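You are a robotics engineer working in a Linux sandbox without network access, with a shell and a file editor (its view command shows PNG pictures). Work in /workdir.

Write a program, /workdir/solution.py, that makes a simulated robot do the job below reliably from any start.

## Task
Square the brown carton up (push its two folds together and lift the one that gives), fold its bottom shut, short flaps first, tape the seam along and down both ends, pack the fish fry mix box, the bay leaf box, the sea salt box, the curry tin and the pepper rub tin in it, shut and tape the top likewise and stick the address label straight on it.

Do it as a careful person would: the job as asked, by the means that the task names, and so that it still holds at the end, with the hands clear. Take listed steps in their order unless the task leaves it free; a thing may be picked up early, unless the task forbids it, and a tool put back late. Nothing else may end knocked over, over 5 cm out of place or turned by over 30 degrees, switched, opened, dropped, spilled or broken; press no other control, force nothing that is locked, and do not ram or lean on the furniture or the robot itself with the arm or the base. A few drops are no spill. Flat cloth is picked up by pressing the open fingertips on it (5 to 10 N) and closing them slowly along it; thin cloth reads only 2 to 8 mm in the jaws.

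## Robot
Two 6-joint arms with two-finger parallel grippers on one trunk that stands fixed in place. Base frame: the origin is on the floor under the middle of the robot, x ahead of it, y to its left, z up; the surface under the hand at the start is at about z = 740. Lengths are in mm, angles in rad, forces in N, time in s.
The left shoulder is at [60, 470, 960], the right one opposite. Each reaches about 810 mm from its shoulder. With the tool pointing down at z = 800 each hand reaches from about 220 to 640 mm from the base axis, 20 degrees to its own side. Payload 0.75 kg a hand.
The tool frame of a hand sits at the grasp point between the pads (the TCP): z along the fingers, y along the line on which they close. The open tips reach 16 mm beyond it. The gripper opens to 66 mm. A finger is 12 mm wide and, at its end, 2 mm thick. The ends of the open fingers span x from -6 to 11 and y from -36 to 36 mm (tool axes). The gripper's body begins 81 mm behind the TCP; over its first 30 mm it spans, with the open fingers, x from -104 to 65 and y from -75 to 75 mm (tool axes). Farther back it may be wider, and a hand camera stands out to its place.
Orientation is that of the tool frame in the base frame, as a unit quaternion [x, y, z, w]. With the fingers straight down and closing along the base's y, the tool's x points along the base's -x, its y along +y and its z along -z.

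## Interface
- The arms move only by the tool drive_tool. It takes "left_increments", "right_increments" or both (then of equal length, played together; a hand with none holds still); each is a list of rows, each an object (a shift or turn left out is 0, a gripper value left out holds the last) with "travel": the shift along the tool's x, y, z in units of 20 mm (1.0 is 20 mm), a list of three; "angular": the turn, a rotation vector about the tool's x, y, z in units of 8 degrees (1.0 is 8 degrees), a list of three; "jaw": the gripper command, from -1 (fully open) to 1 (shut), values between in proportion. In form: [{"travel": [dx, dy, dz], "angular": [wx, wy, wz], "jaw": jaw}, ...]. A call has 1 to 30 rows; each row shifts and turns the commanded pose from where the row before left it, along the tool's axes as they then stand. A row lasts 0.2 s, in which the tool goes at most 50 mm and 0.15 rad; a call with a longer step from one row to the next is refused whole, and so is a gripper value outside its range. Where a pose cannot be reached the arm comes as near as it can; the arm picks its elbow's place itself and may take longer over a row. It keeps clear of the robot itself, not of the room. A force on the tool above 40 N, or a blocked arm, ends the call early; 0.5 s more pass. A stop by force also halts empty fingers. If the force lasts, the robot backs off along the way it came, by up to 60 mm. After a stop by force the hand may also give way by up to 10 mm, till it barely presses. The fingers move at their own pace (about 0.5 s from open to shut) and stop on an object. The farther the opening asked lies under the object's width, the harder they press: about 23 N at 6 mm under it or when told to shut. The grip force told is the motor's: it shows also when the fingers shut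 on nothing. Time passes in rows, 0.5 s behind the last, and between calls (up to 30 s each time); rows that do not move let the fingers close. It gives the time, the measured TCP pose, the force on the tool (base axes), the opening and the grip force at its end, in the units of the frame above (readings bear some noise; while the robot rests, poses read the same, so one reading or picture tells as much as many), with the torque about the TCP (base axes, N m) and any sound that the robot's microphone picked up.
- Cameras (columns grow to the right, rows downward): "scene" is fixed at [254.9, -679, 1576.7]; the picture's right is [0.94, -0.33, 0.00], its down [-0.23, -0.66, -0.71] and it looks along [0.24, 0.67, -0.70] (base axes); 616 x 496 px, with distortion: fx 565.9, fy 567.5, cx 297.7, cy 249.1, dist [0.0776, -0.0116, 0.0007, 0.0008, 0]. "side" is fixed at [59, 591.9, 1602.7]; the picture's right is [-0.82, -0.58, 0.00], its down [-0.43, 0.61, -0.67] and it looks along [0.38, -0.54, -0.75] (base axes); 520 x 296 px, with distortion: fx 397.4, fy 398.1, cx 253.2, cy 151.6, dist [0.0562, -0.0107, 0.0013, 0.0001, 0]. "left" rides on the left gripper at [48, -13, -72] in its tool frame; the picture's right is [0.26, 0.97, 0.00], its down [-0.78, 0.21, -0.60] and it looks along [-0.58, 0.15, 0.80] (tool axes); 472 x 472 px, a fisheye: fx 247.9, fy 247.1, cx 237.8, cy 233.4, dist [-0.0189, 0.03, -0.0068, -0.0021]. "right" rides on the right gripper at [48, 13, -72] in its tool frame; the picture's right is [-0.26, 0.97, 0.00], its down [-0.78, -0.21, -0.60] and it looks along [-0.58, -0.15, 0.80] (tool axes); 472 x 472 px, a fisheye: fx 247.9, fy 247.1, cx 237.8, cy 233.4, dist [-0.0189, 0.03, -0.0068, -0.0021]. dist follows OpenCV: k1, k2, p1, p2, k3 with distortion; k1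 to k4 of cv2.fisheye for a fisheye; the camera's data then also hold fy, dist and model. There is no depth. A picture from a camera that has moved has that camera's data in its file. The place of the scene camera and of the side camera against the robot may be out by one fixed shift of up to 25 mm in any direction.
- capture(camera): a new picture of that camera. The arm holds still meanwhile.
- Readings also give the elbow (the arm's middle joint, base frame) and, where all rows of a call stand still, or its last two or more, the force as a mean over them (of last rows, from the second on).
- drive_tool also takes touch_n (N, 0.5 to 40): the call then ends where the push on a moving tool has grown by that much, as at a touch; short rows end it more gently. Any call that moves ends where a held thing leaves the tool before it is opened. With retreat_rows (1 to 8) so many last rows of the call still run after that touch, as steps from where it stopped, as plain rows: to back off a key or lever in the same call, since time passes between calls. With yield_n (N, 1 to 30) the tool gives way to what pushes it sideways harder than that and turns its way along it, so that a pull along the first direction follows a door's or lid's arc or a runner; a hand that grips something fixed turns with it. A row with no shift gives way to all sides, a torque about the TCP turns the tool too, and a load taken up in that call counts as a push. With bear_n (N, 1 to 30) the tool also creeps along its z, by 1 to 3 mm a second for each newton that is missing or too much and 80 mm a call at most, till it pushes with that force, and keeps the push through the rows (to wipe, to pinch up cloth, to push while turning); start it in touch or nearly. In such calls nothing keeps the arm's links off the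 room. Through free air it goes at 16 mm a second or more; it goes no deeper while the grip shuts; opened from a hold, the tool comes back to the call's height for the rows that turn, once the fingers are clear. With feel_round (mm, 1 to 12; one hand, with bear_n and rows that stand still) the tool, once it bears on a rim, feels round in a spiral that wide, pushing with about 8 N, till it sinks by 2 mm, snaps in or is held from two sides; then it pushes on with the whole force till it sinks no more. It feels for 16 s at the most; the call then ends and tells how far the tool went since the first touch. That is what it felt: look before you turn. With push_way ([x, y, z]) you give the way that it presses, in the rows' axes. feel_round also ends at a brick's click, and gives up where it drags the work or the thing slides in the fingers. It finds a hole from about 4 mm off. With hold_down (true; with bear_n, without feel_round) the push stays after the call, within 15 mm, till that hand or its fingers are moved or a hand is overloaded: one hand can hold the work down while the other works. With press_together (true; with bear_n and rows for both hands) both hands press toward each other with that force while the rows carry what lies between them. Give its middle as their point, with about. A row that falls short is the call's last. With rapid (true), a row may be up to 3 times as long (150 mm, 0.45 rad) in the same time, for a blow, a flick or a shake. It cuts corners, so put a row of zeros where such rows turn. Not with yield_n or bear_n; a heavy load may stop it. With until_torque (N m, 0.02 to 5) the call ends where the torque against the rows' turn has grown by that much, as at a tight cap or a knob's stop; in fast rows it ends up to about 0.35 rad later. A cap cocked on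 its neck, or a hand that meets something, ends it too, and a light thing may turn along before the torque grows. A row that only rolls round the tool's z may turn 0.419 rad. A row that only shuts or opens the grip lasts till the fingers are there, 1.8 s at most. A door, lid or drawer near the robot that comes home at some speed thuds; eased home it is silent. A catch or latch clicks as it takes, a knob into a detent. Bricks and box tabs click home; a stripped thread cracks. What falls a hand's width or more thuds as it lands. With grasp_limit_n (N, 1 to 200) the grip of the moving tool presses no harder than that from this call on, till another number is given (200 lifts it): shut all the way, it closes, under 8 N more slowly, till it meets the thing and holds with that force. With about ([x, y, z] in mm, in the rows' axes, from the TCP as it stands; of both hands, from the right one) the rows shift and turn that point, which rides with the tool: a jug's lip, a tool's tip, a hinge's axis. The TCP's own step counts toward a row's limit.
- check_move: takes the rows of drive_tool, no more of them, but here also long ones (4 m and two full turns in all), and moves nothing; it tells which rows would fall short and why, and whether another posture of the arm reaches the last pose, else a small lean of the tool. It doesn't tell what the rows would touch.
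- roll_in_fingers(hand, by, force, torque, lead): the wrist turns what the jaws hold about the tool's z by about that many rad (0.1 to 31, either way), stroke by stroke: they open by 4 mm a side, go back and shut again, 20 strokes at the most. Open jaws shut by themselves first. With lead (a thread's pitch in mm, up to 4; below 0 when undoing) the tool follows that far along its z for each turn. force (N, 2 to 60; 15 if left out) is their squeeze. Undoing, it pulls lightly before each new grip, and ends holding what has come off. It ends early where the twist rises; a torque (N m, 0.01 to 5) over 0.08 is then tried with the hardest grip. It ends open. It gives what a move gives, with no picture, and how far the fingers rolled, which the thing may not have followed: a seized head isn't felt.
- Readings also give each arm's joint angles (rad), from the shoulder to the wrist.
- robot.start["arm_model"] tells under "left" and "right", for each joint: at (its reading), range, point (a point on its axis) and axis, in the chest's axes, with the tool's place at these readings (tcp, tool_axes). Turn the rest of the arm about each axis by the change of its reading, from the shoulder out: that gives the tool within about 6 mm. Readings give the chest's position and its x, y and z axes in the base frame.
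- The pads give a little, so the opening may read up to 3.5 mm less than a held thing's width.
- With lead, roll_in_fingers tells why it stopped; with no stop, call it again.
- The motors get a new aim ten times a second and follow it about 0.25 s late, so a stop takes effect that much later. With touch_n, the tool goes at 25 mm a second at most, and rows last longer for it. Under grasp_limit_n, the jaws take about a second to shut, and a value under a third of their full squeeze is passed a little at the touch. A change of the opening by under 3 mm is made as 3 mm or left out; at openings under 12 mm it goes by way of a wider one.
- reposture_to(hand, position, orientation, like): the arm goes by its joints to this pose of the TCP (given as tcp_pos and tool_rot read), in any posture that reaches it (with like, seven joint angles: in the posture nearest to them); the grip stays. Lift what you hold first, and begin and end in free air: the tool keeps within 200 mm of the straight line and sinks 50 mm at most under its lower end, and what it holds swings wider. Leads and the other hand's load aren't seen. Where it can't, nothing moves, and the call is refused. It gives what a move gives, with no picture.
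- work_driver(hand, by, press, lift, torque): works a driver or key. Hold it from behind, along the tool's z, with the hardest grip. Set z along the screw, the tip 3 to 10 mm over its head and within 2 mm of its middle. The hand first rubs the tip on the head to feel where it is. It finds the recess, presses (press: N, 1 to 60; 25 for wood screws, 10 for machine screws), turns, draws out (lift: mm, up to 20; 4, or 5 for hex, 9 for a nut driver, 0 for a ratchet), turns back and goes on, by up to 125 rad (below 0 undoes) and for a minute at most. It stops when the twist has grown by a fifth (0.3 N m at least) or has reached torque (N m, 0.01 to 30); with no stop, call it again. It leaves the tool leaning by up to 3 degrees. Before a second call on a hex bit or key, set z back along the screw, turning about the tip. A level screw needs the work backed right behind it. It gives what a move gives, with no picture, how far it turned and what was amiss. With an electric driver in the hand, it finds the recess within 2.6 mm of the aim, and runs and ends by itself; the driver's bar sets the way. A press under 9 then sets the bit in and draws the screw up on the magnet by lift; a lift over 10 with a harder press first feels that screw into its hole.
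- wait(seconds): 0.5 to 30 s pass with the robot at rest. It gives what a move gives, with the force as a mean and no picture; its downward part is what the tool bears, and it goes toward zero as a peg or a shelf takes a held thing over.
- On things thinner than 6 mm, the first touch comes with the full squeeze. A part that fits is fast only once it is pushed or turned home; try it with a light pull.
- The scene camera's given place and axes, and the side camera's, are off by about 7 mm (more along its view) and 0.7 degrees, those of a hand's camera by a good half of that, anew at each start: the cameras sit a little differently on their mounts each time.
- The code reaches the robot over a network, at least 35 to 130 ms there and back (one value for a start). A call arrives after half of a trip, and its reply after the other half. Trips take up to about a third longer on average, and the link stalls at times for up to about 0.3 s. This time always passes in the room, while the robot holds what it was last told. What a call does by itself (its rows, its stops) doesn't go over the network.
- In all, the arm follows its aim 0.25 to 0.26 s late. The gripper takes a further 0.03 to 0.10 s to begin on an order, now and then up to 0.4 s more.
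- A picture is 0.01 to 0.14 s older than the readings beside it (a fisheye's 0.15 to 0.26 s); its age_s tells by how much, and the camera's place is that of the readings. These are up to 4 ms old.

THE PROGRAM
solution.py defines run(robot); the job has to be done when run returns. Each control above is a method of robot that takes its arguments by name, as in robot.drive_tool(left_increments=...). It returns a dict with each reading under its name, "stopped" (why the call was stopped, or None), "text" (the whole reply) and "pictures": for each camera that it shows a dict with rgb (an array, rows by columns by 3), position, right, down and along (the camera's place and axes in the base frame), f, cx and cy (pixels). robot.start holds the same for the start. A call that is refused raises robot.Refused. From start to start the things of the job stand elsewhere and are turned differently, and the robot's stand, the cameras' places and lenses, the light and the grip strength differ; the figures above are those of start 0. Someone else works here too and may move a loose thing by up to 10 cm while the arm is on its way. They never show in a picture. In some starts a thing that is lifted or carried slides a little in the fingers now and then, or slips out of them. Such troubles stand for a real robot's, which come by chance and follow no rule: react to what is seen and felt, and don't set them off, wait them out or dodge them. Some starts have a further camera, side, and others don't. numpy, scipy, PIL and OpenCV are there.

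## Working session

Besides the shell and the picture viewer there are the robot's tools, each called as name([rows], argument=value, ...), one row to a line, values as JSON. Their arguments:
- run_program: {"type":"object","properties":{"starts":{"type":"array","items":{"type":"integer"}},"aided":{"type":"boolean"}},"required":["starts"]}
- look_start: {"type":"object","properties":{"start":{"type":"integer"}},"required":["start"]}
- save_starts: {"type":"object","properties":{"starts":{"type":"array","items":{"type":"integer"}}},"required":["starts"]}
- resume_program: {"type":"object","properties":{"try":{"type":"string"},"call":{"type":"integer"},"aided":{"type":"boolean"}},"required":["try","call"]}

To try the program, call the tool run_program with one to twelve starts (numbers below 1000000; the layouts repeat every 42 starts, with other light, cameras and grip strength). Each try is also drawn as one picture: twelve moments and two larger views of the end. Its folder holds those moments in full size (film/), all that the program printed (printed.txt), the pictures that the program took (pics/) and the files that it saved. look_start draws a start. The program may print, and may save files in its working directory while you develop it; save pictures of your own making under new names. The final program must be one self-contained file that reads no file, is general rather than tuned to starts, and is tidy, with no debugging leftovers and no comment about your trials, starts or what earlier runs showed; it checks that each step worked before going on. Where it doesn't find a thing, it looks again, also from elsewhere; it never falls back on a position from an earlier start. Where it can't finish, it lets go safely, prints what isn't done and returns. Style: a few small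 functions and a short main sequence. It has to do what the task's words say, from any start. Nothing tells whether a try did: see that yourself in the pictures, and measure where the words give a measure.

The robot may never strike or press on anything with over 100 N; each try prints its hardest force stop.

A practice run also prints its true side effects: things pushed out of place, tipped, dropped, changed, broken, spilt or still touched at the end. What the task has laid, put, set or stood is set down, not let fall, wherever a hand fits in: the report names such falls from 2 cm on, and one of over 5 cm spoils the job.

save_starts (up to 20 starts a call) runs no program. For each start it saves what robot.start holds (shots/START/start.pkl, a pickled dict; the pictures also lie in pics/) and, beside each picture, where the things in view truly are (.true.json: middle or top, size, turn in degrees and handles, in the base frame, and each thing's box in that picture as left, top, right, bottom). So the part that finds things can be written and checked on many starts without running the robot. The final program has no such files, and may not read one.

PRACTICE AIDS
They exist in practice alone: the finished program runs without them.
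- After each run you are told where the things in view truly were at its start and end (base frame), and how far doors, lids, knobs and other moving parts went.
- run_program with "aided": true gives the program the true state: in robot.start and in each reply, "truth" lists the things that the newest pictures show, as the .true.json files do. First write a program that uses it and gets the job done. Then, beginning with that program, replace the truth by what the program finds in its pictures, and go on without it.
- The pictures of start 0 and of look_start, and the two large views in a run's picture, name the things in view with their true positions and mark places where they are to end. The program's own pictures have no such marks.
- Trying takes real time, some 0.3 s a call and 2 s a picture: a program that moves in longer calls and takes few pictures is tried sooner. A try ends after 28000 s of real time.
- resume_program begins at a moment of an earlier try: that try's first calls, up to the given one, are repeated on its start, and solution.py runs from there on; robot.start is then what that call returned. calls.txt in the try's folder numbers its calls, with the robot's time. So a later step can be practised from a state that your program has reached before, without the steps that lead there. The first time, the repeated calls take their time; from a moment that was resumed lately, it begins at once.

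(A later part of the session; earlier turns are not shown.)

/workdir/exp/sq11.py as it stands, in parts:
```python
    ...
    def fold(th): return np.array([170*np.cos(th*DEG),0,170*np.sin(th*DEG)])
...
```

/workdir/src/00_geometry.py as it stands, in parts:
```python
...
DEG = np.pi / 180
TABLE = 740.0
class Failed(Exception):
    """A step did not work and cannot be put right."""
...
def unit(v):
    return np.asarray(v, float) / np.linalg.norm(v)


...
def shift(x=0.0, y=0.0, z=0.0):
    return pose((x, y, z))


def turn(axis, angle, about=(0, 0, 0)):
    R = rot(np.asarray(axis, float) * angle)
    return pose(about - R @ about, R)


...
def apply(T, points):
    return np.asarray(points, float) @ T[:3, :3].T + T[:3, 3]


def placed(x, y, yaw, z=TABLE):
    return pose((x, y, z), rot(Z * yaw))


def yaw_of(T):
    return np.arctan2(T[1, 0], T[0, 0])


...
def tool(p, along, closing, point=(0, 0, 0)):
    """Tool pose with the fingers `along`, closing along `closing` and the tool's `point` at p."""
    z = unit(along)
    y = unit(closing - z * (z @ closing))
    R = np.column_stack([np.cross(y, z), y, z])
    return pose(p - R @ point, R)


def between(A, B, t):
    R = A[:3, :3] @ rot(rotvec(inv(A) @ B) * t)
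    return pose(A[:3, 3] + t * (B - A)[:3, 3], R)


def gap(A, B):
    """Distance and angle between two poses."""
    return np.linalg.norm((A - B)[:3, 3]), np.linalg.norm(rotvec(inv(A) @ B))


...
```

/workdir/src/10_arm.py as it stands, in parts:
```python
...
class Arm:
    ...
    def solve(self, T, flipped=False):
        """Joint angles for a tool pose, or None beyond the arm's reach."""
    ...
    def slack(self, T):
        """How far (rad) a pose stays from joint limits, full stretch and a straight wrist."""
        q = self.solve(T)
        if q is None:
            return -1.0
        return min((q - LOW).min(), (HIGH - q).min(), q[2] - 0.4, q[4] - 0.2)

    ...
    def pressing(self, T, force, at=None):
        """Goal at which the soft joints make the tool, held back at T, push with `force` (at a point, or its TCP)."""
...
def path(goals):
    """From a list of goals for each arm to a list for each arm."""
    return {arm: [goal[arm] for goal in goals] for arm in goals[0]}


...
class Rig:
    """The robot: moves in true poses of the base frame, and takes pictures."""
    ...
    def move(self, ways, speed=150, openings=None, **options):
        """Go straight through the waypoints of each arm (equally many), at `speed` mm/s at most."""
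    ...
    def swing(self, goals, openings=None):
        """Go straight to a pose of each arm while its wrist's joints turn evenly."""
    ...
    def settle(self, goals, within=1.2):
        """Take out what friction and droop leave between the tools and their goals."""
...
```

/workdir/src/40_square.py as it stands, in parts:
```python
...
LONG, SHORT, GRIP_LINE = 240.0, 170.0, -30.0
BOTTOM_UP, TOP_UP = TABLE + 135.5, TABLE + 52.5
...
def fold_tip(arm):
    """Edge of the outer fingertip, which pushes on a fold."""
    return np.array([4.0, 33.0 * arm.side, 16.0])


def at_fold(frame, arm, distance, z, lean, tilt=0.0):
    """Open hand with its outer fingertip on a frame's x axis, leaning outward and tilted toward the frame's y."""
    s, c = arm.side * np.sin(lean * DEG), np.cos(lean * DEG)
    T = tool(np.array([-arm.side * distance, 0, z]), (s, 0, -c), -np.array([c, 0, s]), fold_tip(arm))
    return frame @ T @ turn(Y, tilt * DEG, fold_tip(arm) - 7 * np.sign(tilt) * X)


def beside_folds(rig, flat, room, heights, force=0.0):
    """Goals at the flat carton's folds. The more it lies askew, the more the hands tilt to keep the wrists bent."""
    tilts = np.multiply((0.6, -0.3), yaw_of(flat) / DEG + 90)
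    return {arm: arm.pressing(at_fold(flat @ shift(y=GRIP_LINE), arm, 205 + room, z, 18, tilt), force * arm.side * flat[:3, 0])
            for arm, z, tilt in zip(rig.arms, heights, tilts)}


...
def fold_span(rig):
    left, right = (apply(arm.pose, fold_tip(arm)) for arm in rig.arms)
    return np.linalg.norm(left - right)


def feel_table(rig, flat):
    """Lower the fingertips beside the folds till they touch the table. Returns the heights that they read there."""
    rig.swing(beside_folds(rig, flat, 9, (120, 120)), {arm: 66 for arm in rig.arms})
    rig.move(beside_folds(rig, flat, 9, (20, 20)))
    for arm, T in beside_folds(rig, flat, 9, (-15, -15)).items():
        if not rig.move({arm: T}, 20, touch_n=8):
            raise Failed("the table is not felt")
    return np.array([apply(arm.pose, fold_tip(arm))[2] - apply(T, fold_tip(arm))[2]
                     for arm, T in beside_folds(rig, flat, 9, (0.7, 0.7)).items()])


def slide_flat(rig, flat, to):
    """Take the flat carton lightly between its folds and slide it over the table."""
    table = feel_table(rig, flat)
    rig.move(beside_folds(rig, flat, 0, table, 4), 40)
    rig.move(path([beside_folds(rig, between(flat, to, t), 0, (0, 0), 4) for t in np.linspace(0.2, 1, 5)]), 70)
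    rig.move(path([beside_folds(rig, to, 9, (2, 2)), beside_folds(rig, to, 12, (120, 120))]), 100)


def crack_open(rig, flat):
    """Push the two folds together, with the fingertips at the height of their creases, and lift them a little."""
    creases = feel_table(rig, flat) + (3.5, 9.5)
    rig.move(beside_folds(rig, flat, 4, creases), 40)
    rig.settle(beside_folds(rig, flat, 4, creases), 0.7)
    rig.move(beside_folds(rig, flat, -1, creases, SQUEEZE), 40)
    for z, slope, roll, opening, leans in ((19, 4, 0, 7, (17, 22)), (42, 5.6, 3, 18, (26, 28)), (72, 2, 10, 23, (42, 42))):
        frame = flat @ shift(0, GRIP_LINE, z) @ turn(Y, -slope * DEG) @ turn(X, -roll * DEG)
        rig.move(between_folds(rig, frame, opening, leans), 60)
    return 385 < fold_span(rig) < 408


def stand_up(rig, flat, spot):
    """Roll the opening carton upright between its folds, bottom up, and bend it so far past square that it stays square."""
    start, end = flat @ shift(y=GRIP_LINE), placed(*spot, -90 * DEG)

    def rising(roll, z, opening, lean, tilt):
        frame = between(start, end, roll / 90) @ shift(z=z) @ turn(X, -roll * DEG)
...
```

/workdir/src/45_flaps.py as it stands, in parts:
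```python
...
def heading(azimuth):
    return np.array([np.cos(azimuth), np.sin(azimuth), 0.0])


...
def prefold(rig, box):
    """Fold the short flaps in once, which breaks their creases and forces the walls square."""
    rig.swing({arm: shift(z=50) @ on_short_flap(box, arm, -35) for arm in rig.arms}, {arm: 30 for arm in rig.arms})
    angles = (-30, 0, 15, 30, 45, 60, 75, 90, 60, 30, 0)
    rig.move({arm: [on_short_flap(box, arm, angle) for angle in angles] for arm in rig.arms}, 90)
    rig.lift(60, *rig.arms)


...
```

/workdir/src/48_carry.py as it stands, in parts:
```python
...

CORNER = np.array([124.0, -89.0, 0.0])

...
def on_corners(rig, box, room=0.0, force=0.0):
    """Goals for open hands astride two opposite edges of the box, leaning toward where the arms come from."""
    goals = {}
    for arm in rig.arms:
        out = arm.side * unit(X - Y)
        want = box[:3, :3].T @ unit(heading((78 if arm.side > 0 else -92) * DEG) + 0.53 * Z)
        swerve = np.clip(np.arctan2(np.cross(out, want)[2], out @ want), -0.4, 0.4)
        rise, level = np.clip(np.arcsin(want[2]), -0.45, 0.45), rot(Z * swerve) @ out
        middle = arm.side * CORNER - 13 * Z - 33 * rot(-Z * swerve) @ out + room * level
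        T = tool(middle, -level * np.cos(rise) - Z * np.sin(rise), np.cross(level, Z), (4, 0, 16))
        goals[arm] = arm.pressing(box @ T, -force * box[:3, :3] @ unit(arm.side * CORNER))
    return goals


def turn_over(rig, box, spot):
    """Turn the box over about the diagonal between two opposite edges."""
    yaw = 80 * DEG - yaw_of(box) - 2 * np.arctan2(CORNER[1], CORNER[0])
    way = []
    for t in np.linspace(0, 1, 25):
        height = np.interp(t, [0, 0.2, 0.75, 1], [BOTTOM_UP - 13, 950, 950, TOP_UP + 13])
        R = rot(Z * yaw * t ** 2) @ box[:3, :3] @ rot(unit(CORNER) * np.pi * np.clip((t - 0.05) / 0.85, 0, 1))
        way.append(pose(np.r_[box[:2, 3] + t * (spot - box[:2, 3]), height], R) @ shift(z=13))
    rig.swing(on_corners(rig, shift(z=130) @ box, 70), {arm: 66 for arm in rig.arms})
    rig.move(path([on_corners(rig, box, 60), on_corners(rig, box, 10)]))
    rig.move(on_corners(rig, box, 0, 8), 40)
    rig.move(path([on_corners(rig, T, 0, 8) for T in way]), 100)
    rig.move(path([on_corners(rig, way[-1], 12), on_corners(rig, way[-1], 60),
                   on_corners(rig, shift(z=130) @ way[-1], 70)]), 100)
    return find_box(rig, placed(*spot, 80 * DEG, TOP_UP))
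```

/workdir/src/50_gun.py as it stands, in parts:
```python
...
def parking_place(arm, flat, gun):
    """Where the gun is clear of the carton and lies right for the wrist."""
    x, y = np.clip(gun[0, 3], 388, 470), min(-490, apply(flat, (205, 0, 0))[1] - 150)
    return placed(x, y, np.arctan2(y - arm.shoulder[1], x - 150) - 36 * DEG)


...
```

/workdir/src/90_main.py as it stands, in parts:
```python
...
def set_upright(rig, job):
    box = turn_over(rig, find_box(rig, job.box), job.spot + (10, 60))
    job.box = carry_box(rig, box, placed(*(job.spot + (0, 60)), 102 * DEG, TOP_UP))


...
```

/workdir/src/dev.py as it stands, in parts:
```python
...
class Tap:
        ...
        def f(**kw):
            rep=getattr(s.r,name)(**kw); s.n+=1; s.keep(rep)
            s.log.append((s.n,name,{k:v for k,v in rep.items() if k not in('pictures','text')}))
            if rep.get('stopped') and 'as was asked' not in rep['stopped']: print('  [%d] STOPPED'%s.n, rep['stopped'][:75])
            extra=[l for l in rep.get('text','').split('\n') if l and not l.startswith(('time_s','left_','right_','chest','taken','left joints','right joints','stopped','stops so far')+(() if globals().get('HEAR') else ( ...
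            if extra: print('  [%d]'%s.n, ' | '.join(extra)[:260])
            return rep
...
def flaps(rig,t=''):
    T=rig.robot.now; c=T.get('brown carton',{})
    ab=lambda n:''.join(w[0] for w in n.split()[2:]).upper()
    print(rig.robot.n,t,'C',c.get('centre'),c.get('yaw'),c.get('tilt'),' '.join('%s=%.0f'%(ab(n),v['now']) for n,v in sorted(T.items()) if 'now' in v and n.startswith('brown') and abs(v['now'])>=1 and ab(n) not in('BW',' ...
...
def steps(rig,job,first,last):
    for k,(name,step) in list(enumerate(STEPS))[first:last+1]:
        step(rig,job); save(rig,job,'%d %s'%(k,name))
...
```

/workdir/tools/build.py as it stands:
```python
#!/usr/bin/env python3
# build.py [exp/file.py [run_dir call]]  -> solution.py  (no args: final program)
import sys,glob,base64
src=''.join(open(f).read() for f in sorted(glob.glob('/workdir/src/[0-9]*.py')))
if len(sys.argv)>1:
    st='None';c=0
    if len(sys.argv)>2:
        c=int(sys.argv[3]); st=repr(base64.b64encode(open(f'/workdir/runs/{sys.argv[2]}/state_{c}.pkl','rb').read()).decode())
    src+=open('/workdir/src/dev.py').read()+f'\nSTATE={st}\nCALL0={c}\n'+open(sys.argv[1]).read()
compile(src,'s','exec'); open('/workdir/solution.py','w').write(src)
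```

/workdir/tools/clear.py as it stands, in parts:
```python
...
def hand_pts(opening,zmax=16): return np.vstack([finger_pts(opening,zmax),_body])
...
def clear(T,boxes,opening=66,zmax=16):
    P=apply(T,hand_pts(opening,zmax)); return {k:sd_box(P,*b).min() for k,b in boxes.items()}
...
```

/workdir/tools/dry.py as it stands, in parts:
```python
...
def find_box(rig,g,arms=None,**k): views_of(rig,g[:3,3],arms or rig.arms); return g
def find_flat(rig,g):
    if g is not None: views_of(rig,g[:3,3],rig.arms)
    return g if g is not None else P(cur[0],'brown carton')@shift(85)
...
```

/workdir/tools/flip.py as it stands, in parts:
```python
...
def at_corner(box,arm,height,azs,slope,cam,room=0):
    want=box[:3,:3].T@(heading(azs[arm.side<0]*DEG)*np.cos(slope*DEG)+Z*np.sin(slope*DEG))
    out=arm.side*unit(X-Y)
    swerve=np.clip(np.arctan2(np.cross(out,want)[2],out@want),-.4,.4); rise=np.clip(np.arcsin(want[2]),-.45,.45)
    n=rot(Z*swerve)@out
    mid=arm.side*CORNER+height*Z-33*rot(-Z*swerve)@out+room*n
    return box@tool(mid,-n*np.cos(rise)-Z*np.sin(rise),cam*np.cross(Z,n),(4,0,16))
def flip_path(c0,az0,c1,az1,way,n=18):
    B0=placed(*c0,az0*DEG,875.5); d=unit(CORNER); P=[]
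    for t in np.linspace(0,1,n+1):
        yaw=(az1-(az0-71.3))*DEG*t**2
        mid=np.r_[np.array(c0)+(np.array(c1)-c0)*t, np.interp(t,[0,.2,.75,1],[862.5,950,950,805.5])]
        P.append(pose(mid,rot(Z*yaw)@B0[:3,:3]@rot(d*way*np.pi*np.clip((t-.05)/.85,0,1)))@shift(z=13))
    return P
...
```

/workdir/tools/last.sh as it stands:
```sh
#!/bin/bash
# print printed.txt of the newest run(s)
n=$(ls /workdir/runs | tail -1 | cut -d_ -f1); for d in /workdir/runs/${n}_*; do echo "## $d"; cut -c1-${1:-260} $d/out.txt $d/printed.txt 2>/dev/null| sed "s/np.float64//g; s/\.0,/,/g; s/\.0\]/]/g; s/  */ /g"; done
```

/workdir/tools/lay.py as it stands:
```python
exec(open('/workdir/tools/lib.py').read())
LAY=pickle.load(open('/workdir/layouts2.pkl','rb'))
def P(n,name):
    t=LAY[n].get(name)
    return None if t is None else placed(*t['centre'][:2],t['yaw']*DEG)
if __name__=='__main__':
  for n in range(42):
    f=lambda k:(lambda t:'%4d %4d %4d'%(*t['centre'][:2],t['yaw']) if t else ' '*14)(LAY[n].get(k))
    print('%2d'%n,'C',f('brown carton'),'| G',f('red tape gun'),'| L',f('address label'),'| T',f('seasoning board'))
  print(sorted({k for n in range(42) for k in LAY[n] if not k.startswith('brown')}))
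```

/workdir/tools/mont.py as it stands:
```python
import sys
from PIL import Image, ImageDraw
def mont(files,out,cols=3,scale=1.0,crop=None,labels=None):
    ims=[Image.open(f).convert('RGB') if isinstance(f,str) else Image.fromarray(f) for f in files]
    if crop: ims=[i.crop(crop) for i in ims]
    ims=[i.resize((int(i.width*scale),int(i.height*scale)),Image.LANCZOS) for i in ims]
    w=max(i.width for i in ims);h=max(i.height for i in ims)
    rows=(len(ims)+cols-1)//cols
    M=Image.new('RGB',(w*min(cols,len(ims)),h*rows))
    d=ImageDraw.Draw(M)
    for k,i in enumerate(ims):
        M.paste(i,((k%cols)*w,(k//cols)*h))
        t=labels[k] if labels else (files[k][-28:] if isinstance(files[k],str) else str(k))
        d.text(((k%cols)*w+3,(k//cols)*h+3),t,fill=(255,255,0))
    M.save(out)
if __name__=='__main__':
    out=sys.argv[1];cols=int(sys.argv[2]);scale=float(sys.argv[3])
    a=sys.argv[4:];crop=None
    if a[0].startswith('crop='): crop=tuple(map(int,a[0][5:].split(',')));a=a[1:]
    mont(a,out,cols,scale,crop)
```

```bash
cd /workdir; cat > /tmp/v.py <<'E'
exec(open('/workdir/tools/flip.py').read().split("if __name__")[0])
HP=hand_pts(66)[::7]
def ev(P,arm,azs,slope,cam):
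    Ts=[at_corner(B,arm,-13,azs,slope,cam) for B in P]; q=[arm.solve(T) for T in Ts]
    if any(x is None for x in q): return -1,0
    if np.abs(np.diff(q,axis=0)).max()>1.5: return -.5,0
    Ts+=[at_corner(P[k],arm,-13,azs,slope,cam,50) for k in(0,-1)]
    cl=min(min(np.maximum(p[:,0]-172,p[:,2]-836).min(),p[:,2].min()-740,np.maximum(125-p[:,1],p[:,2]-792).min(),np.max([540-p[:,0],p[:,1]+230,p[:,2]-816],0).min()) for p in [apply(T,HP) for T in Ts])
    return min(arm.slack(T) for T in Ts),cl
for y1 in(-40,-90):
  for az1 in (72,84,96):
      for way in(-1,):
        Ps=[flip_path((x,-100),140,(x,y1),az1,way,12) for x in(370,415)]
        for arm in(AL,AR):
            res=sorted([(round(min(s,c/40),2),round(s,2),round(c),cam,az,sl) for cam in(1,) for az in (range(70,116,15) if arm is AL else range(-100,-54,15)) for sl in(10,20,30) for s,c in [np.min([ev(P,arm,(az,az),sl,cam) for P in Ps],0)]],reverse=True)
            print(y1,az1,way,arm.name,[tuple(map(float,r[1:])) for r in res[:3]])
E
time python3 /tmp/v.py | sed 's/\.0\b//g'
```

```text
-40 72 -1 left [(0.27, -1, 1, 85, 30), (0.27, -1, 1, 70, 30), (0.18, -1, 1, 100, 30)]
-40 72 -1 right [(0.42, 18, 1, -100, 30), (0.44, 15, 1, -85, 30), (0.36, 15, 1, -85, 20)]
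-40 84 -1 left [(0.05, -1, 1, 100, 30), (0.05, -1, 1, 85, 30), (0.05, -1, 1, 70, 30)]
-40 84 -1 right [(0.38, -4, 1, -85, 30), (0.38, -4, 1, -100, 30), (0.34, -4, 1, -70, 30)]
-40 96 -1 left [(-0.07, -6, 1, 115, 30), (-0.07, -6, 1, 100, 30), (-0.07, -6, 1, 85, 30)]
-40 96 -1 right [(0.03, -21, 1, -55, 30), (0.16, -25, 1, -70, 30), (0.16, -25, 1, -85, 30)]
-90 72 -1 left [(0.32, -1, 1, 85, 30), (0.32, -1, 1, 70, 30), (0.22, -1, 1, 100, 30)]
-90 72 -1 right [(0.4, 18, 1, -100, 30), (0.41, 15, 1, -85, 30), (0.34, 15, 1, -85, 20)]
-90 84 -1 left [(0.08, -1, 1, 100, 30), (0.08, -1, 1, 85, 30), (0.08, -1, 1, 70, 30)]
-90 84 -1 right [(0.4, -4, 1, -85, 30), (0.4, -4, 1, -100, 30), (0.35, -8, 1, -70, 30)]
-90 96 -1 left [(-0.5, -1, 1, 115, 30), (-0.5, -1, 1, 100, 30), (-0.5, -1, 1, 85, 30)]
-90 96 -1 right [(0.19, -25, 1, -70, 30), (0.19, -25, 1, -85, 30), (0.19, -25, 1, -100, 30)]
real	0m2.180s
user	0m2.205s
sys	0m0.125s
```

```bash
cd /workdir; python3 - <<'E'
p='/workdir/src/48_carry.py'; s=open(p).read()
s=s.replace("heading((78 if arm.side > 0 else -92) * DEG) + 0.53 * Z","heading((80 if arm is rig.left else -92) * DEG) + 0.6 * Z").replace("-0.45, 0.45)","-0.55, 0.55)")
s=s.replace("arm.side * CORNER - 13 * Z -","arm.side * CORNER + PIVOT * Z -").replace("np.cross(level, Z), (4, 0, 16))","np.cross(Z, level), (4, 0, 16))")
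s=s.replace("CORNER = np.array([124.0, -89.0, 0.0])","CORNER, PIVOT = np.array([124.0, -89.0, 0.0]), -22.0")
s=s.replace("yaw = 80 * DEG","yaw = 72 * DEG").replace("[BOTTOM_UP - 13, 950, 950, TOP_UP + 13]","[BOTTOM_UP + PIVOT, 950, 950, TOP_UP - PIVOT]").replace("unit(CORNER) * np.pi *","unit(CORNER) * -np.pi *").replace("R) @ shift(z=13))","R) @ shift(z=-PIVOT))").replace("placed(*spot, 80 * DEG, TOP_UP)","placed(*spot, 72 * DEG, TOP_UP)")
open(p,'w').write(s)
p='/workdir/src/90_main.py'; s=open(p).read()
s=s.replace("job.spot + (10, 60)","job.spot + (0, 20)"); open(p,'w').write(s)
p='/workdir/src/40_square.py'; s=open(p).read()
s=s.replace("at_fold(flat @ shift(y=GRIP_LINE), arm, 205 + room","at_fold(flat, arm, 205 + room")
a=s.index("def feel_table"); b=s.index("    rig.move(beside_folds(rig, flat, 4, creases), 40)")
s=s[:a]+'''def slide_flat(rig, flat, to):
    """Take the flat carton lightly between its folds and slide it over the table."""
    rig.swing(beside_folds(rig, flat, 7, (120, 120)), {arm: 66 for arm in rig.arms})
    rig.move(beside_folds(rig, flat, 7, (25, 25)))
    rig.move(path([beside_folds(rig, flat, 7, (-2, -2)), beside_folds(rig, flat, 0, (-2, -2), 4)]), 40)
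    rig.move(path([beside_folds(rig, between(flat, to, t), 0, (-1, -1), 4) for t in np.linspace(0.2, 1, 5)]), 70)
    rig.move(path([beside_folds(rig, to, 9, (2, 2)), beside_folds(rig, to, 12, (120, 120))]), 100)


def feel_table(rig, flat):
    """Lower the fingertips beside the folds till they touch the table. Returns the heights that they read there."""
    rig.swing(beside_folds(rig, flat, 9, (120, 120)), {arm: 66 for arm in rig.arms})
    rig.move(beside_folds(rig, flat, 9, (20, 20)))
    for arm, T in beside_folds(rig, flat, 9, (-15, -15)).items():
        if not rig.move({arm: T}, 20, touch_n=8):
            raise Failed("the table is not felt")
    return np.array([apply(arm.pose, fold_tip(arm))[2] - apply(T, fold_tip(arm))[2]
                     for arm, T in beside_folds(rig, flat, 9, (0.7, 0.7)).items()])


def crack_open(rig, flat):
    """Push the two folds together, with the fingertips at the height of their creases, and lift them a little."""
    flat = flat @ shift(y=GRIP_LINE)
    creases = feel_table(rig, flat) + (3.5, 9.5)
'''+s[b:]
s=s.replace("frame = flat @ shift(0, GRIP_LINE, z) @ turn(Y","frame = flat @ shift(z=z) @ turn(Y")
open(p,'w').write(s)
E
time python3 tools/dry.py 12 3 21 26 29 32 35 38 19 10
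cat > exp/sqa.py <<'E'
def pose_info(rig):
    T=rig.robot.now; o=[]
    for n in('left wall','back wall'):
        t=T.get('brown carton '+n)
        if t: o.append('%s th%.0f c%s ax%s'%(n[0],t['now'] if n[0]=='l' else 180-t['now'],np.round(t['centre']).astype(int),np.round(t['axis'],2).tolist())); break
    return ' '.join(o)
_mv=Rig.move
def mv(s,*a,**k):
    import sys
    r=_mv(s,*a,**k); f=sys._getframe(1).f_code.co_name
    if f in('crack_open','stand_up','prefold'): print(s.robot.n,f[:5],'span %.0f'%fold_span(s),pose_info(s))
    return r
Rig.move=mv
def experiment(rig,job):
    steps(rig,job,0,99)
E
python3 tools/build.py exp/sqa.py
```

```text
time 292
real	0m13.412s
user	0m25.641s
sys	0m0.162s
```

run_program(starts=[12,26,35], aided=true)

```text
start 12: the program ran to its end; ended at 85 s after 62 calls; force stops 1, the hardest at 40 N; side effects: parcel gun was pushed out of place; parcel is still touched; parcel right is still touched; picture: runs/078_start12/film.png
truly, at the start (base frame, mm): brown carton middle [295.0, 97.0, 742.0], turned -66.0 degrees; fish fry mix box middle [358.0, 442.0, 772.0], turned 98.0 degrees; brown carton inside top [255.0, 79.0, 828.0], turned -66.0 degrees; bay leaf box middle [462.0, 401.0, 767.0], turned 98.0 degrees; sea salt box middle [547.0, 512.0, 769.0], turned 98.0 degrees; curry tin middle [453.0, 506.0, 772.0], turned 95.0 degrees; pepper rub tin middle [557.0, 408.0, 772.0], turned 95.0 degrees; address label middle [603.0, -293.0, 815.0], turned -76.0 degrees; brown carton back wall middle [365.0, -57.0, 752.0], turned to 178.0 degrees (shut 90.0, open 0.0); brown carton back bottom flap middle [279.0, -96.0, 752.0], turned to 0.0 degrees (shut 90.0, open 0.0); brown carton front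 bottom flap middle [210.0, 59.0, 742.0], turned to 0.0 degrees (shut 90.0, open 0.0); brown carton left wall middle [281.0, 129.0, 749.0], turned to 2.0 degrees (shut 90.0, open 0.0); brown carton left bottom flap middle [199.0, 93.0, 749.0], turned to 0.0 degrees (shut 90.0, open 0.0); brown carton right wall middle [379.0, -90.0, 745.0], turned to 2.0 degrees (shut 90.0, open 0.0); brown carton back top flap middle [450.0, -19.0, 752.0], turned to 0.0 degrees (shut 90.0, open 0.0); brown carton front top flap middle [381.0, 136.0, 742.0], turned to 0.0 degrees (shut 90.0, open 0.0)
truly, at the end (base frame, mm): brown carton middle [298.0, 95.0, 742.0], turned -67.0 degrees; fish fry mix box middle [358.0, 442.0, 772.0], turned 98.0 degrees; brown carton inside top [256.0, 77.0, 829.0], turned -67.0 degrees; bay leaf box middle [462.0, 401.0, 767.0], turned 98.0 degrees; sea salt box middle [547.0, 512.0, 769.0], turned 98.0 degrees; curry tin middle [453.0, 506.0, 772.0], turned 95.0 degrees; pepper rub tin middle [557.0, 408.0, 772.0], turned 95.0 degrees; address label middle [603.0, -293.0, 815.0], turned -76.0 degrees; brown carton left wall middle [284.0, 127.0, 749.0], turned to 2.0 degrees (shut 90.0, open 0.0); brown carton right wall middle [378.0, -94.0, 746.0], turned to 2.0 degrees (shut 90.0, open 0.0); brown carton back wall middle [364.0, -62.0, 753.0], turned to 178.0 degrees (shut 90.0, open 0.0); brown carton left top flap middle [367.0, 162.0, 749.0], turned to 0.0 degrees (shut 90.0, open 0.0); brown carton right top flap middle [461.0, -59.0, 746.0], turned to -0.0 degrees (shut 90.0, open 0.0); brown carton right bottom flap middle [295.0, -129.0, 746.0], turned to -0.0 degrees (shut 90.0, open 0.0); brown carton left bottom flap middle [201.0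, 92.0, 749.0], turned to 0.0 degrees (shut 90.0, open 0.0); brown carton front top flap middle [384.0, 131.0, 742.0], turned to 0.0 degrees (shut 90.0, open 0.0)
truly, parts that move: brown carton back wall turns from 90 (shut) to 0 (open) degrees: 178 at the start, 178 to 178 on the way, 178 at the end; brown carton back bottom flap turns from 90 (shut) to 0 (open) degrees: 0 at the start, 0 to 0 on the way, 0 at the end; brown carton front bottom flap turns from 90 (shut) to 0 (open) degrees: 0 at the start, 0 to 0 on the way, 0 at the end; brown carton left wall turns from 90 (shut) to 0 (open) degrees: 2 at the start, 2 to 2 on the way, 2 at the end; brown carton left bottom flap turns from 90 (shut) to 0 (open) degrees: 0 at the start, 0 to 0 on the way, 0 at the end; brown carton right wall turns from 90 (shut) to 0 (open) degrees: 2 at the start, 2 to 2 on the way, 2 at the end; brown carton back top flap turns from 90 (shut) to 0 (open) degrees: 0 at the start, 0 to 0 on the way, 0 at the end; brown carton front top flap turns from 90 (shut) to 0 (open) degrees: 0 at the start, 0 to 0 on the way, 0 at the end

start 26: the program ran to its end; ended at 110 s after 77 calls; force stops 0; side effects: parcel gun was pushed out of place; parcel is still touched; parcel back is still touched; parcel left is still touched; picture: runs/078_start26/film.png
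truly, at the start (base frame, mm): brown carton middle [478.0, 2.0, 742.0], turned -118.0 degrees; fish fry mix box middle [435.0, 438.0, 772.0], turned -7.0 degrees; brown carton inside top [439.0, 23.0, 828.0], turned -118.0 degrees; bay leaf box middle [369.0, 347.0, 767.0], turned -7.0 degrees; sea salt box middle [455.0, 237.0, 769.0], turned -7.0 degrees; curry tin middle [472.0, 330.0, 772.0], turned -10.0 degrees; pepper rub tin middle [351.0, 254.0, 772.0], turned -10.0 degrees; address label middle [690.0, -450.0, 815.0], turned -96.0 degrees; brown carton back bottom flap middle [315.0, -103.0, 752.0], turned to 0.0 degrees (shut 90.0, open 0.0); brown carton back wall middle [398.0, -147.0, 752.0], turned to 178.0 degrees (shut 90.0, open 0.0); brown carton right bottom flap middle [302.0, -136.0, 745.0], turned to -0.0 degrees (shut 90.0, open 0.0); brown carton right wall middle [381.0, -178.0, 745.0], turned to 2.0 degrees (shut 90.0, open 0.0); brown carton front bottom flap middle [396.0, 47.0, 742.0], turned to 0.0 degrees (shut 90.0, open 0.0); brown carton left bottom flap middle [416.0, 76.0, 749.0], turned to 0.0 degrees (shut 90.0, open 0.0); brown carton left wall middle [495.0, 33.0, 749.0], turned to 2.0 degrees (shut 90.0, open 0.0); brown carton back top flap middle [480.0, -192.0, 752.0], turned to 0.0 degrees (shut 90.0, open 0.0)
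truly, at the end (base frame, mm): brown carton middle [414.0, -55.0, 780.0], turned -93.0 degrees; fish fry mix box middle [435.0, 438.0, 772.0], turned -7.0 degrees; brown carton inside top [387.0, -59.0, 873.0], turned -93.0 degrees; bay leaf box middle [369.0, 347.0, 767.0], turned -7.0 degrees; sea salt box middle [455.0, 237.0, 769.0], turned -7.0 degrees; curry tin middle [472.0, 330.0, 772.0], turned -10.0 degrees; pepper rub tin middle [351.0, 254.0, 772.0], turned -10.0 degrees; address label middle [690.0, -450.0, 815.0], turned -96.0 degrees; brown carton left wall middle [421.0, -19.0, 806.0], turned to 14.6 degrees (shut 90.0, open 0.0); brown carton right wall middle [409.0, -259.0, 790.0], turned to 14.6 degrees (shut 90.0, open 0.0); brown carton left bottom flap middle [333.0, -16.0, 824.0], turned to 0.0 degrees (shut 90.0, open 0.0); brown carton right bottom flap middle [320.0, -256.0, 807.0], turned to -0.0 degrees (shut 90.0, open 0.0); brown carton back wall middle [415.0, -222.0, 817.0], turned to 165.4 degrees (shut 90.0, open 0.0); brown carton back bottom flap middle [323.0, -219.0, 835.0], turned to 0.0 degrees (shut 90.0, open 0.0); brown carton front bottom flap middle [322.0, -52.0, 798.0], turned to 0.0 degrees (shut 90.0, open 0.0); brown carton left top flap middle [509.0, -22.0, 789.0], turned to 0.0 degrees (shut 90.0, open 0.0)
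truly, parts that move: brown carton back bottom flap turns from 90 (shut) to 0 (open) degrees: 0 at the start, 0 to 0 on the way, 0 at the end; brown carton back wall turns from 90 (shut) to 0 (open) degrees: 178 at the start, 165.4 to 178 on the way, 165.4 at the end; brown carton right bottom flap turns from 90 (shut) to 0 (open) degrees: -0 at the start, -0 to -0 on the way, -0 at the end; brown carton right wall turns from 90 (shut) to 0 (open) degrees: 2 at the start, 2 to 14.6 on the way, 14.6 at the end; brown carton front bottom flap turns from 90 (shut) to 0 (open) degrees: 0 at the start, 0 to 0 on the way, 0 at the end; brown carton left bottom flap turns from 90 (shut) to 0 (open) degrees: 0 at the start, 0 to 0 on the way, 0 at the end; brown carton left wall turns from 90 (shut) to 0 (open) degrees: 2 at the start, 2 to 14.6 on the way, 14.6 at the end; brown carton back top flap turns from 90 (shut) to 0 (open) degrees: 0 at the start, 0 to 0 on the way, 0 at the end

start 35: the program ran to its end; ended at 113 s after 79 calls; force stops 0; side effects: parcel gun was pushed out of place; picture: runs/078_start35/film.png
truly, at the start (base frame, mm): brown carton middle [462.0, -91.0, 742.0], turned -98.0 degrees; fish fry mix box middle [448.0, 285.0, 772.0], turned 79.0 degrees; brown carton inside top [418.0, -85.0, 828.0], turned -98.0 degrees; bay leaf box middle [533.0, 212.0, 767.0], turned 79.0 degrees; sea salt box middle [650.0, 290.0, 769.0], turned 79.0 degrees; curry tin middle [558.0, 314.0, 772.0], turned 76.0 degrees; pepper rub tin middle [625.0, 188.0, 772.0], turned 76.0 degrees; address label middle [756.0, -441.0, 815.0], turned -92.0 degrees; brown carton front bottom flap middle [369.0, -78.0, 742.0], turned to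 0.0 degrees (shut 90.0, open 0.0); brown carton left bottom flap middle [377.0, -44.0, 749.0], turned to 0.0 degrees (shut 90.0, open 0.0); brown carton left wall middle [467.0, -56.0, 749.0], turned to 2.0 degrees (shut 90.0, open 0.0); brown carton back bottom flap middle [345.0, -246.0, 752.0], turned to 0.0 degrees (shut 90.0, open 0.0); seasoning board middle [540.0, 262.0, 746.0], turned 76.0 degrees; brown carton back wall middle [438.0, -259.0, 752.0], turned to 178.0 degrees (shut 90.0, open 0.0); brown carton right bottom flap middle [344.0, -282.0, 745.0], turned to -0.0 degrees (shut 90.0, open 0.0); brown carton right wall middle [433.0, -294.0, 745.0], turned to 2.0 degrees (shut 90.0, open 0.0)
truly, at the end (base frame, mm): brown carton middle [452.0, -86.0, 742.0], turned -94.0 degrees; fish fry mix box middle [448.0, 285.0, 772.0], turned 79.0 degrees; brown carton inside top [408.0, -83.0, 828.0], turned -94.0 degrees; bay leaf box middle [533.0, 212.0, 767.0], turned 79.0 degrees; sea salt box middle [650.0, 290.0, 769.0], turned 79.0 degrees; curry tin middle [558.0, 314.0, 772.0], turned 76.0 degrees; pepper rub tin middle [625.0, 188.0, 772.0], turned 76.0 degrees; address label middle [756.0, -441.0, 815.0], turned -92.0 degrees; brown carton right wall middle [438.0, -290.0, 745.0], turned to 2.0 degrees (shut 90.0, open 0.0); brown carton back wall middle [440.0, -255.0, 752.0], turned to 178.0 degrees (shut 90.0, open 0.0); brown carton left wall middle [455.0, -51.0, 749.0], turned to 2.0 degrees (shut 90.0, open 0.0); brown carton right bottom flap middle [348.0, -284.0, 745.0], turned to 0.0 degrees (shut 90.0, open 0.0); brown carton back bottom flap middle [347.0, -249.0, 752.0], turned to 0.0 degrees (shut 90.0, open 0.0); brown carton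 left bottom flap middle [365.0, -44.0, 749.0], turned to 0.0 degrees (shut 90.0, open 0.0); brown carton left top flap middle [544.0, -57.0, 749.0], turned to 0.0 degrees (shut 90.0, open 0.0); brown carton front bottom flap middle [359.0, -79.0, 742.0], turned to 0.0 degrees (shut 90.0, open 0.0)
truly, parts that move: brown carton front bottom flap turns from 90 (shut) to 0 (open) degrees: 0 at the start, 0 to 0 on the way, 0 at the end; brown carton left bottom flap turns from 90 (shut) to 0 (open) degrees: 0 at the start, 0 to 0 on the way, 0 at the end; brown carton left wall turns from 90 (shut) to 0 (open) degrees: 2 at the start, 2 to 2 on the way, 2 at the end; brown carton back bottom flap turns from 90 (shut) to 0 (open) degrees: 0 at the start, 0 to 0 on the way, 0 at the end; brown carton back wall turns from 90 (shut) to 0 (open) degrees: 178 at the start, 178 to 178 on the way, 178 at the end; brown carton right bottom flap turns from 90 (shut) to 0 (open) degrees: -0 at the start, -0 to -0 on the way, 0 at the end; brown carton right wall turns from 90 (shut) to 0 (open) degrees: 2 at the start, 2 to 2 on the way, 2 at the end; brown carton back top flap turns from 90 (shut) to 0 (open) degrees: 0 at the start, 0 to 0 on the way, 0 at the end
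```

```bash
cd /workdir; tools/last.sh 200
```

```text
## /workdir/runs/078_start12
42 gun False -> (357 -253 -13)
== CHECKPOINT 0 looking round call 42 t 53.4
44 gun (357 -253 -13) -> (357 -253 -13)
== CHECKPOINT 1 making room call 54 t 69.5
58 flat (329 17 -66) -> (330 19 -66)
 [62] STOPPED stopped in row 3 (left hand): the force on the tool passed its limit at 40 
62 FAILED C [298, 95, 742] -67.0 0 LW=2
 line 1097, in experiment
 line 1073, in steps
 line 606, in square_up
 line 554, in slide_flat
 line 1092, in mv
 line 262, in move
 line 990, in _p
 line 249, in play
<run_path>.Failed: stopped in row 3 (left hand): the force on the tool passed its limit at 40 N (the readings are from after the stop); the commanded pose is now the measured one

== CHECKPOINT end call 62 t 84.5
min slack {}
## /workdir/runs/078_start26
41 gun False -> (447 -412 19)
== CHECKPOINT 0 looking round call 41 t 53.6
43 gun (447 -412 19) -> (447 -412 19)
== CHECKPOINT 1 making room call 51 t 68.8
55 flat (438 -70 -118) -> (438 -73 -118)
64 flat (415 -140 -90) -> (416 -137 -92)
69 crack span 423 l th2 c[420 -17 749] ax[-1, 0.03, 0]
74 crack span 411 l th3 c[421 -20 752] ax[-1, 0.03, 0]
75 crack span 410 l th7 c[424 -23 758] ax[-1, 0.04, 0]
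76 crack span 408 l th14 c[417 -19 774] ax[-1, 0.04, 0.04]
77 crack span 408 l th15 c[421 -19 806] ax[-0.98, 0.04, 0.19]
77 FAILED C [414, -55, 780] -93.0 12 LW=15
 line 1097, in experiment
 line 1073, in steps
 line 609, in square_up
<run_path>.Failed: the carton does not open

== CHECKPOINT end call 77 t 110.4
min slack {}
## /workdir/runs/078_start35
41 gun False -> (509 -465 7)
== CHECKPOINT 0 looking round call 41 t 54.9
43 gun (509 -465 7) -> (509 -465 7)
== CHECKPOINT 1 making room call 53 t 72.2
57 flat (445 -182 -99) -> (450 -174 -97)
66 flat (415 -140 -90) -> (448 -143 -97)
71 crack span 425 l th2 c[465 -27 752] ax[-0.99, 0.15, 0]
76 crack span 329 l th2 c[455 -51 749] ax[-1, 0.07, 0]
77 crack span 326 l th2 c[455 -51 749] ax[-1, 0.07, 0]
78 crack span 371 l th2 c[455 -51 749] ax[-1, 0.07, 0]
79 crack span 375 l th2 c[455 -51 749] ax[-1, 0.07, 0]
79 FAILED C [452, -86, 742] -94.0 0 LW=2
 line 1097, in experiment
 line 1073, in steps
 line 609, in square_up
<run_path>.Failed: the carton does not open

== CHECKPOINT end call 79 t 113.4
min slack {'calibrateL': (0.07, 12)}
```

```bash
cd /workdir; python3 tools/mont.py v/a.png 2 1.2 crop=70,0,570,400 runs/078_start12/film/11_*.png runs/078_start35/film/10_*.png; cat > /tmp/v.py <<'E'
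exec(open('/workdir/tools/lay.py').read().split("if __name__")[0]); exec(open('/workdir/tools/clear.py').read())
class R: arms=(AL,AR)
o=[]
for n in range(42):
    if n==18: continue
    F=P(n,'brown carton')@shift(85,-30); a=beside_folds(R,F,0,(3,9)); b=beside_folds(R,F,0,(3,9),16)
    o.append((round(gap(a[AL],b[AL])[0]),round(gap(a[AR],b[AR])[0]),n))
print(sorted(o)[::-1])
E
python3 /tmp/v.py
```

```text
[(77, 27, 26), (70, 31, 35), (69, 32, 8), (65, 26, 41), (62, 16, 21), (59, 38, 28), (58, 36, 24), (57, 38, 39), (56, 49, 5), (55, 51, 10), (53, 42, 1), (53, 40, 40), (53, 37, 36), (53, 28, 7), (51, 41, 16), (51, 29, 9), (50, 28, 13), (47, 30, 29), (46, 36, 14), (46, 28, 32), (46, 28, 27), (46, 28, 23), (45, 41, 4), (42, 30, 30), (42, 21, 15), (41, 50, 25), (40, 32, 33), (40, 23, 2), (38, 33, 37), (36, 51, 6), (36, 26, 22), (36, 24, 38), (33, 44, 11), (33, 35, 20), (33, 26, 3), (32, 58, 17), (32, 54, 31), (32, 52, 0), (31, 55, 34), (27, 46, 12), (25, 60, 19)]
```

View /workdir/v/a.png

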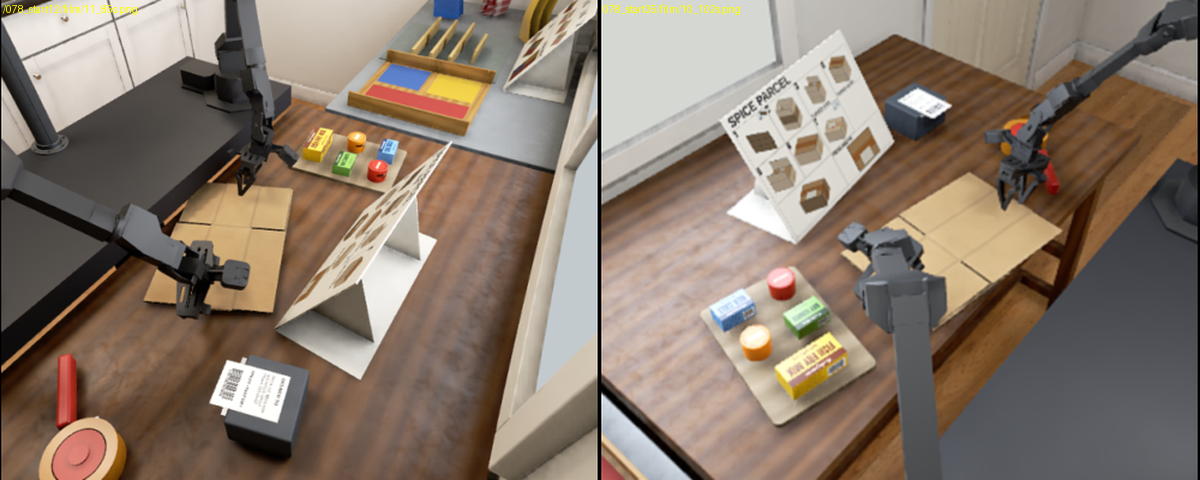

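```bash
cd /workdir; cat > src/40_square.py <<'E'


# ---------------------------------------------------------------- squaring the carton up
# Flat frame: origin on the table midway between the folds, x toward the right fold, y toward the top flaps.

LONG, SHORT, GRIP_LINE = 240.0, 170.0, -30.0
BOTTOM_UP, TOP_UP = TABLE + 135.5, TABLE + 52.5


def fold_tip(arm):
    """Edge of the outer fingertip, which pushes on a fold."""
    return np.array([4.0, 33.0 * arm.side, 16.0])


def at_folds(rig, frame, span, heights, leans, tilts, force=0.0):
    """Goals for the outer fingertips on a frame's x axis, with the hands leaning outward and tilted toward its y."""
    goals = {}
    for arm, z, lean, tilt in zip(rig.arms, *np.broadcast_arrays(heights, leans, tilts, (0, 0))[:3]):
        s, c = arm.side * np.sin(lean * DEG), np.cos(lean * DEG)
        T = tool(np.array([-arm.side * span / 2, 0, z]), (s, 0, -c), -np.array([c, 0, s]), fold_tip(arm))
        T = frame @ T @ turn(Y, tilt * DEG, fold_tip(arm) - 7 * np.sign(tilt) * X)
        goals[arm] = arm.pressing(T, force * arm.side * frame[:3, 0])
    return goals


def span_at(opening):
    """Distance between the fingertips in the two folds when the walls stand open by an angle."""
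    return 2 + np.hypot(LONG + SHORT * np.cos(opening * DEG), SHORT * np.sin(opening * DEG))


def fold_span(rig):
    left, right = (apply(arm.pose, fold_tip(arm)) for arm in rig.arms)
    return np.linalg.norm(left - right)


def tilts_for(frame):
    """The more the carton lies askew, the more the hands tilt to keep their wrists bent."""
    return np.multiply((0.6, -0.3), yaw_of(frame) / DEG + 90)


def feel_table(rig, line):
    """Lower the fingertips beside the folds till they touch. Returns the heights that they read there."""
    def beside(z):
        return at_folds(rig, line @ shift(2), 432, z, 18, tilts_for(line))

    rig.swing(beside(120), {arm: 66 for arm in rig.arms})
    rig.move(beside(25))
    rig.settle(beside(25), 2.5)
    for arm, T in beside(-15).items():
        if not rig.move({arm: T}, 20, touch_n=8):
            raise Failed("the table is not felt")
    return np.array([apply(arm.pose, fold_tip(arm))[2] - apply(T, fold_tip(arm))[2] for arm, T in beside(0.7).items()])


def crack_open(rig, line, spot):
    """Push the two folds together, with the fingertips at the height of their creases, and lift them a little."""
    def squeezing(span, force):
        return at_folds(rig, line, span, creases, 18, tilts_for(line), force)

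    creases = feel_table(rig, line) + (3.5, 9.0)
    print("   creases", creases)
    rig.move(squeezing(418, 0), 40)
    rig.settle(squeezing(418, 0), 0.7)
    force = min(16, *(58 / gap(squeezing(408, 1)[arm], T)[0] for arm, T in squeezing(408, 0).items()))
    rig.move(squeezing(408, force), 40)
    for t, heights, leans, most in ((0, (5, 33), (21, 18), 16), (0.15, (22, 62), (31, 23), 11)):
        frame = between(line, spot, t)
        rig.move(at_folds(rig, frame, 408, heights, leans, tilts_for(frame), min(force, most)), 50)
    return 370 < fold_span(rig) < 409


def stand_up(rig, line, spot):
    """Roll the opening carton upright between its folds, bottom up, and bend it so far past square that it stays square."""
    def rising(t, roll, z, opening, lean, force):
        frame = between(line, spot, t)
        tilts = tilts_for(frame) - np.interp(roll, [60, 90], [0, 8])
        return at_folds(rig, frame @ shift(z=z) @ turn(X, -roll * DEG), span_at(opening), 0, lean, tilts, force)

    def upright(yaw, opening, force):
        frame, oblique = spot @ turn(Z, yaw * DEG) @ shift(z=135.5 - GRIP_LINE) @ turn(X, -90 * DEG), max(yaw - 16, 0)
        return at_folds(rig, frame, span_at(opening), 0, (92 - oblique, 90 + oblique), -12 - yaw / 4, force)

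    steps = ((0.45, 10, 72, 22, 42, 9), (0.6, 20, 105, 26, 60, 8), (0.7, 32, 138, 30, 78, 7), (0.8, 45, 165, 34, 90, 6),
             (0.9, 60, 182, 38, 90, 5.5), (1, 75, 186, 43, 90, 5), (1, 90, 180, 48, 90, 4.5))
    rig.move(path([rising(*step) for step in steps] + [upright(0, 54, 4)]), 110)
    rig.move(path([upright(16 * t, 54 + 80 * t, 3 - t) for t in np.linspace(0.125, 1, 8)]), 90)
    rig.move(path([upright(16 + 24 * t, 134 - 30 * t, 1) for t in np.linspace(0.2, 1, 5)]), 70)
    rig.move(path([upright(40, opening, 0) for opening in (85, 50)]), 70)
    rig.move({arm: shift(z=60) @ arm.goal @ shift(z=-30) for arm in rig.arms})
    return placed(*spot[:2, 3], 95 * DEG, BOTTOM_UP)


def square_up(rig, job):
    line, spot = find_flat(rig, job.flat) @ shift(y=GRIP_LINE), placed(*job.spot, -90 * DEG)
    if not crack_open(rig, line, spot):
        raise Failed("the carton does not open")
    box = find_box(rig, stand_up(rig, line, spot))
    prefold(rig, box)
    job.box = find_box(rig, box)
E
sed -i 's/min(-490, apply/min(-465, apply/' src/50_gun.py
time python3 tools/dry.py 12 3 21 26 29 32 35 38 19 10 0 31 8 15; python3 tools/build.py exp/sqa.py
```

```text
   creases [2.8 8.3]
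   creases [2.8 8.3]
   creases [2.8 8.3]
   creases [2.8 8.3]
   creases [2.8 8.3]
   creases [2.8 8.3]
   creases [2.8 8.3]
   creases [2.8 8.3]
   creases [2.8 8.3]
   creases [2.8 8.3]
   creases [2.8 8.3]
   creases [2.8 8.3]
   creases [2.8 8.3]
   creases [2.8 8.3]
time 278
feel_table:50L 0 {} keep-out 1 {12: -1}
crack_open:62L 0 {} keep-out 1 {12: 3}
crack_open:65L 0 {} keep-out 1 {12: 6}
near feel_table:50L {(29, 'season'): -2, (29, 'fish f'): 8}
near crack_open:62L {(29, 'season'): 8}
real	0m13.256s
user	0m25.494s
sys	0m0.195s
```

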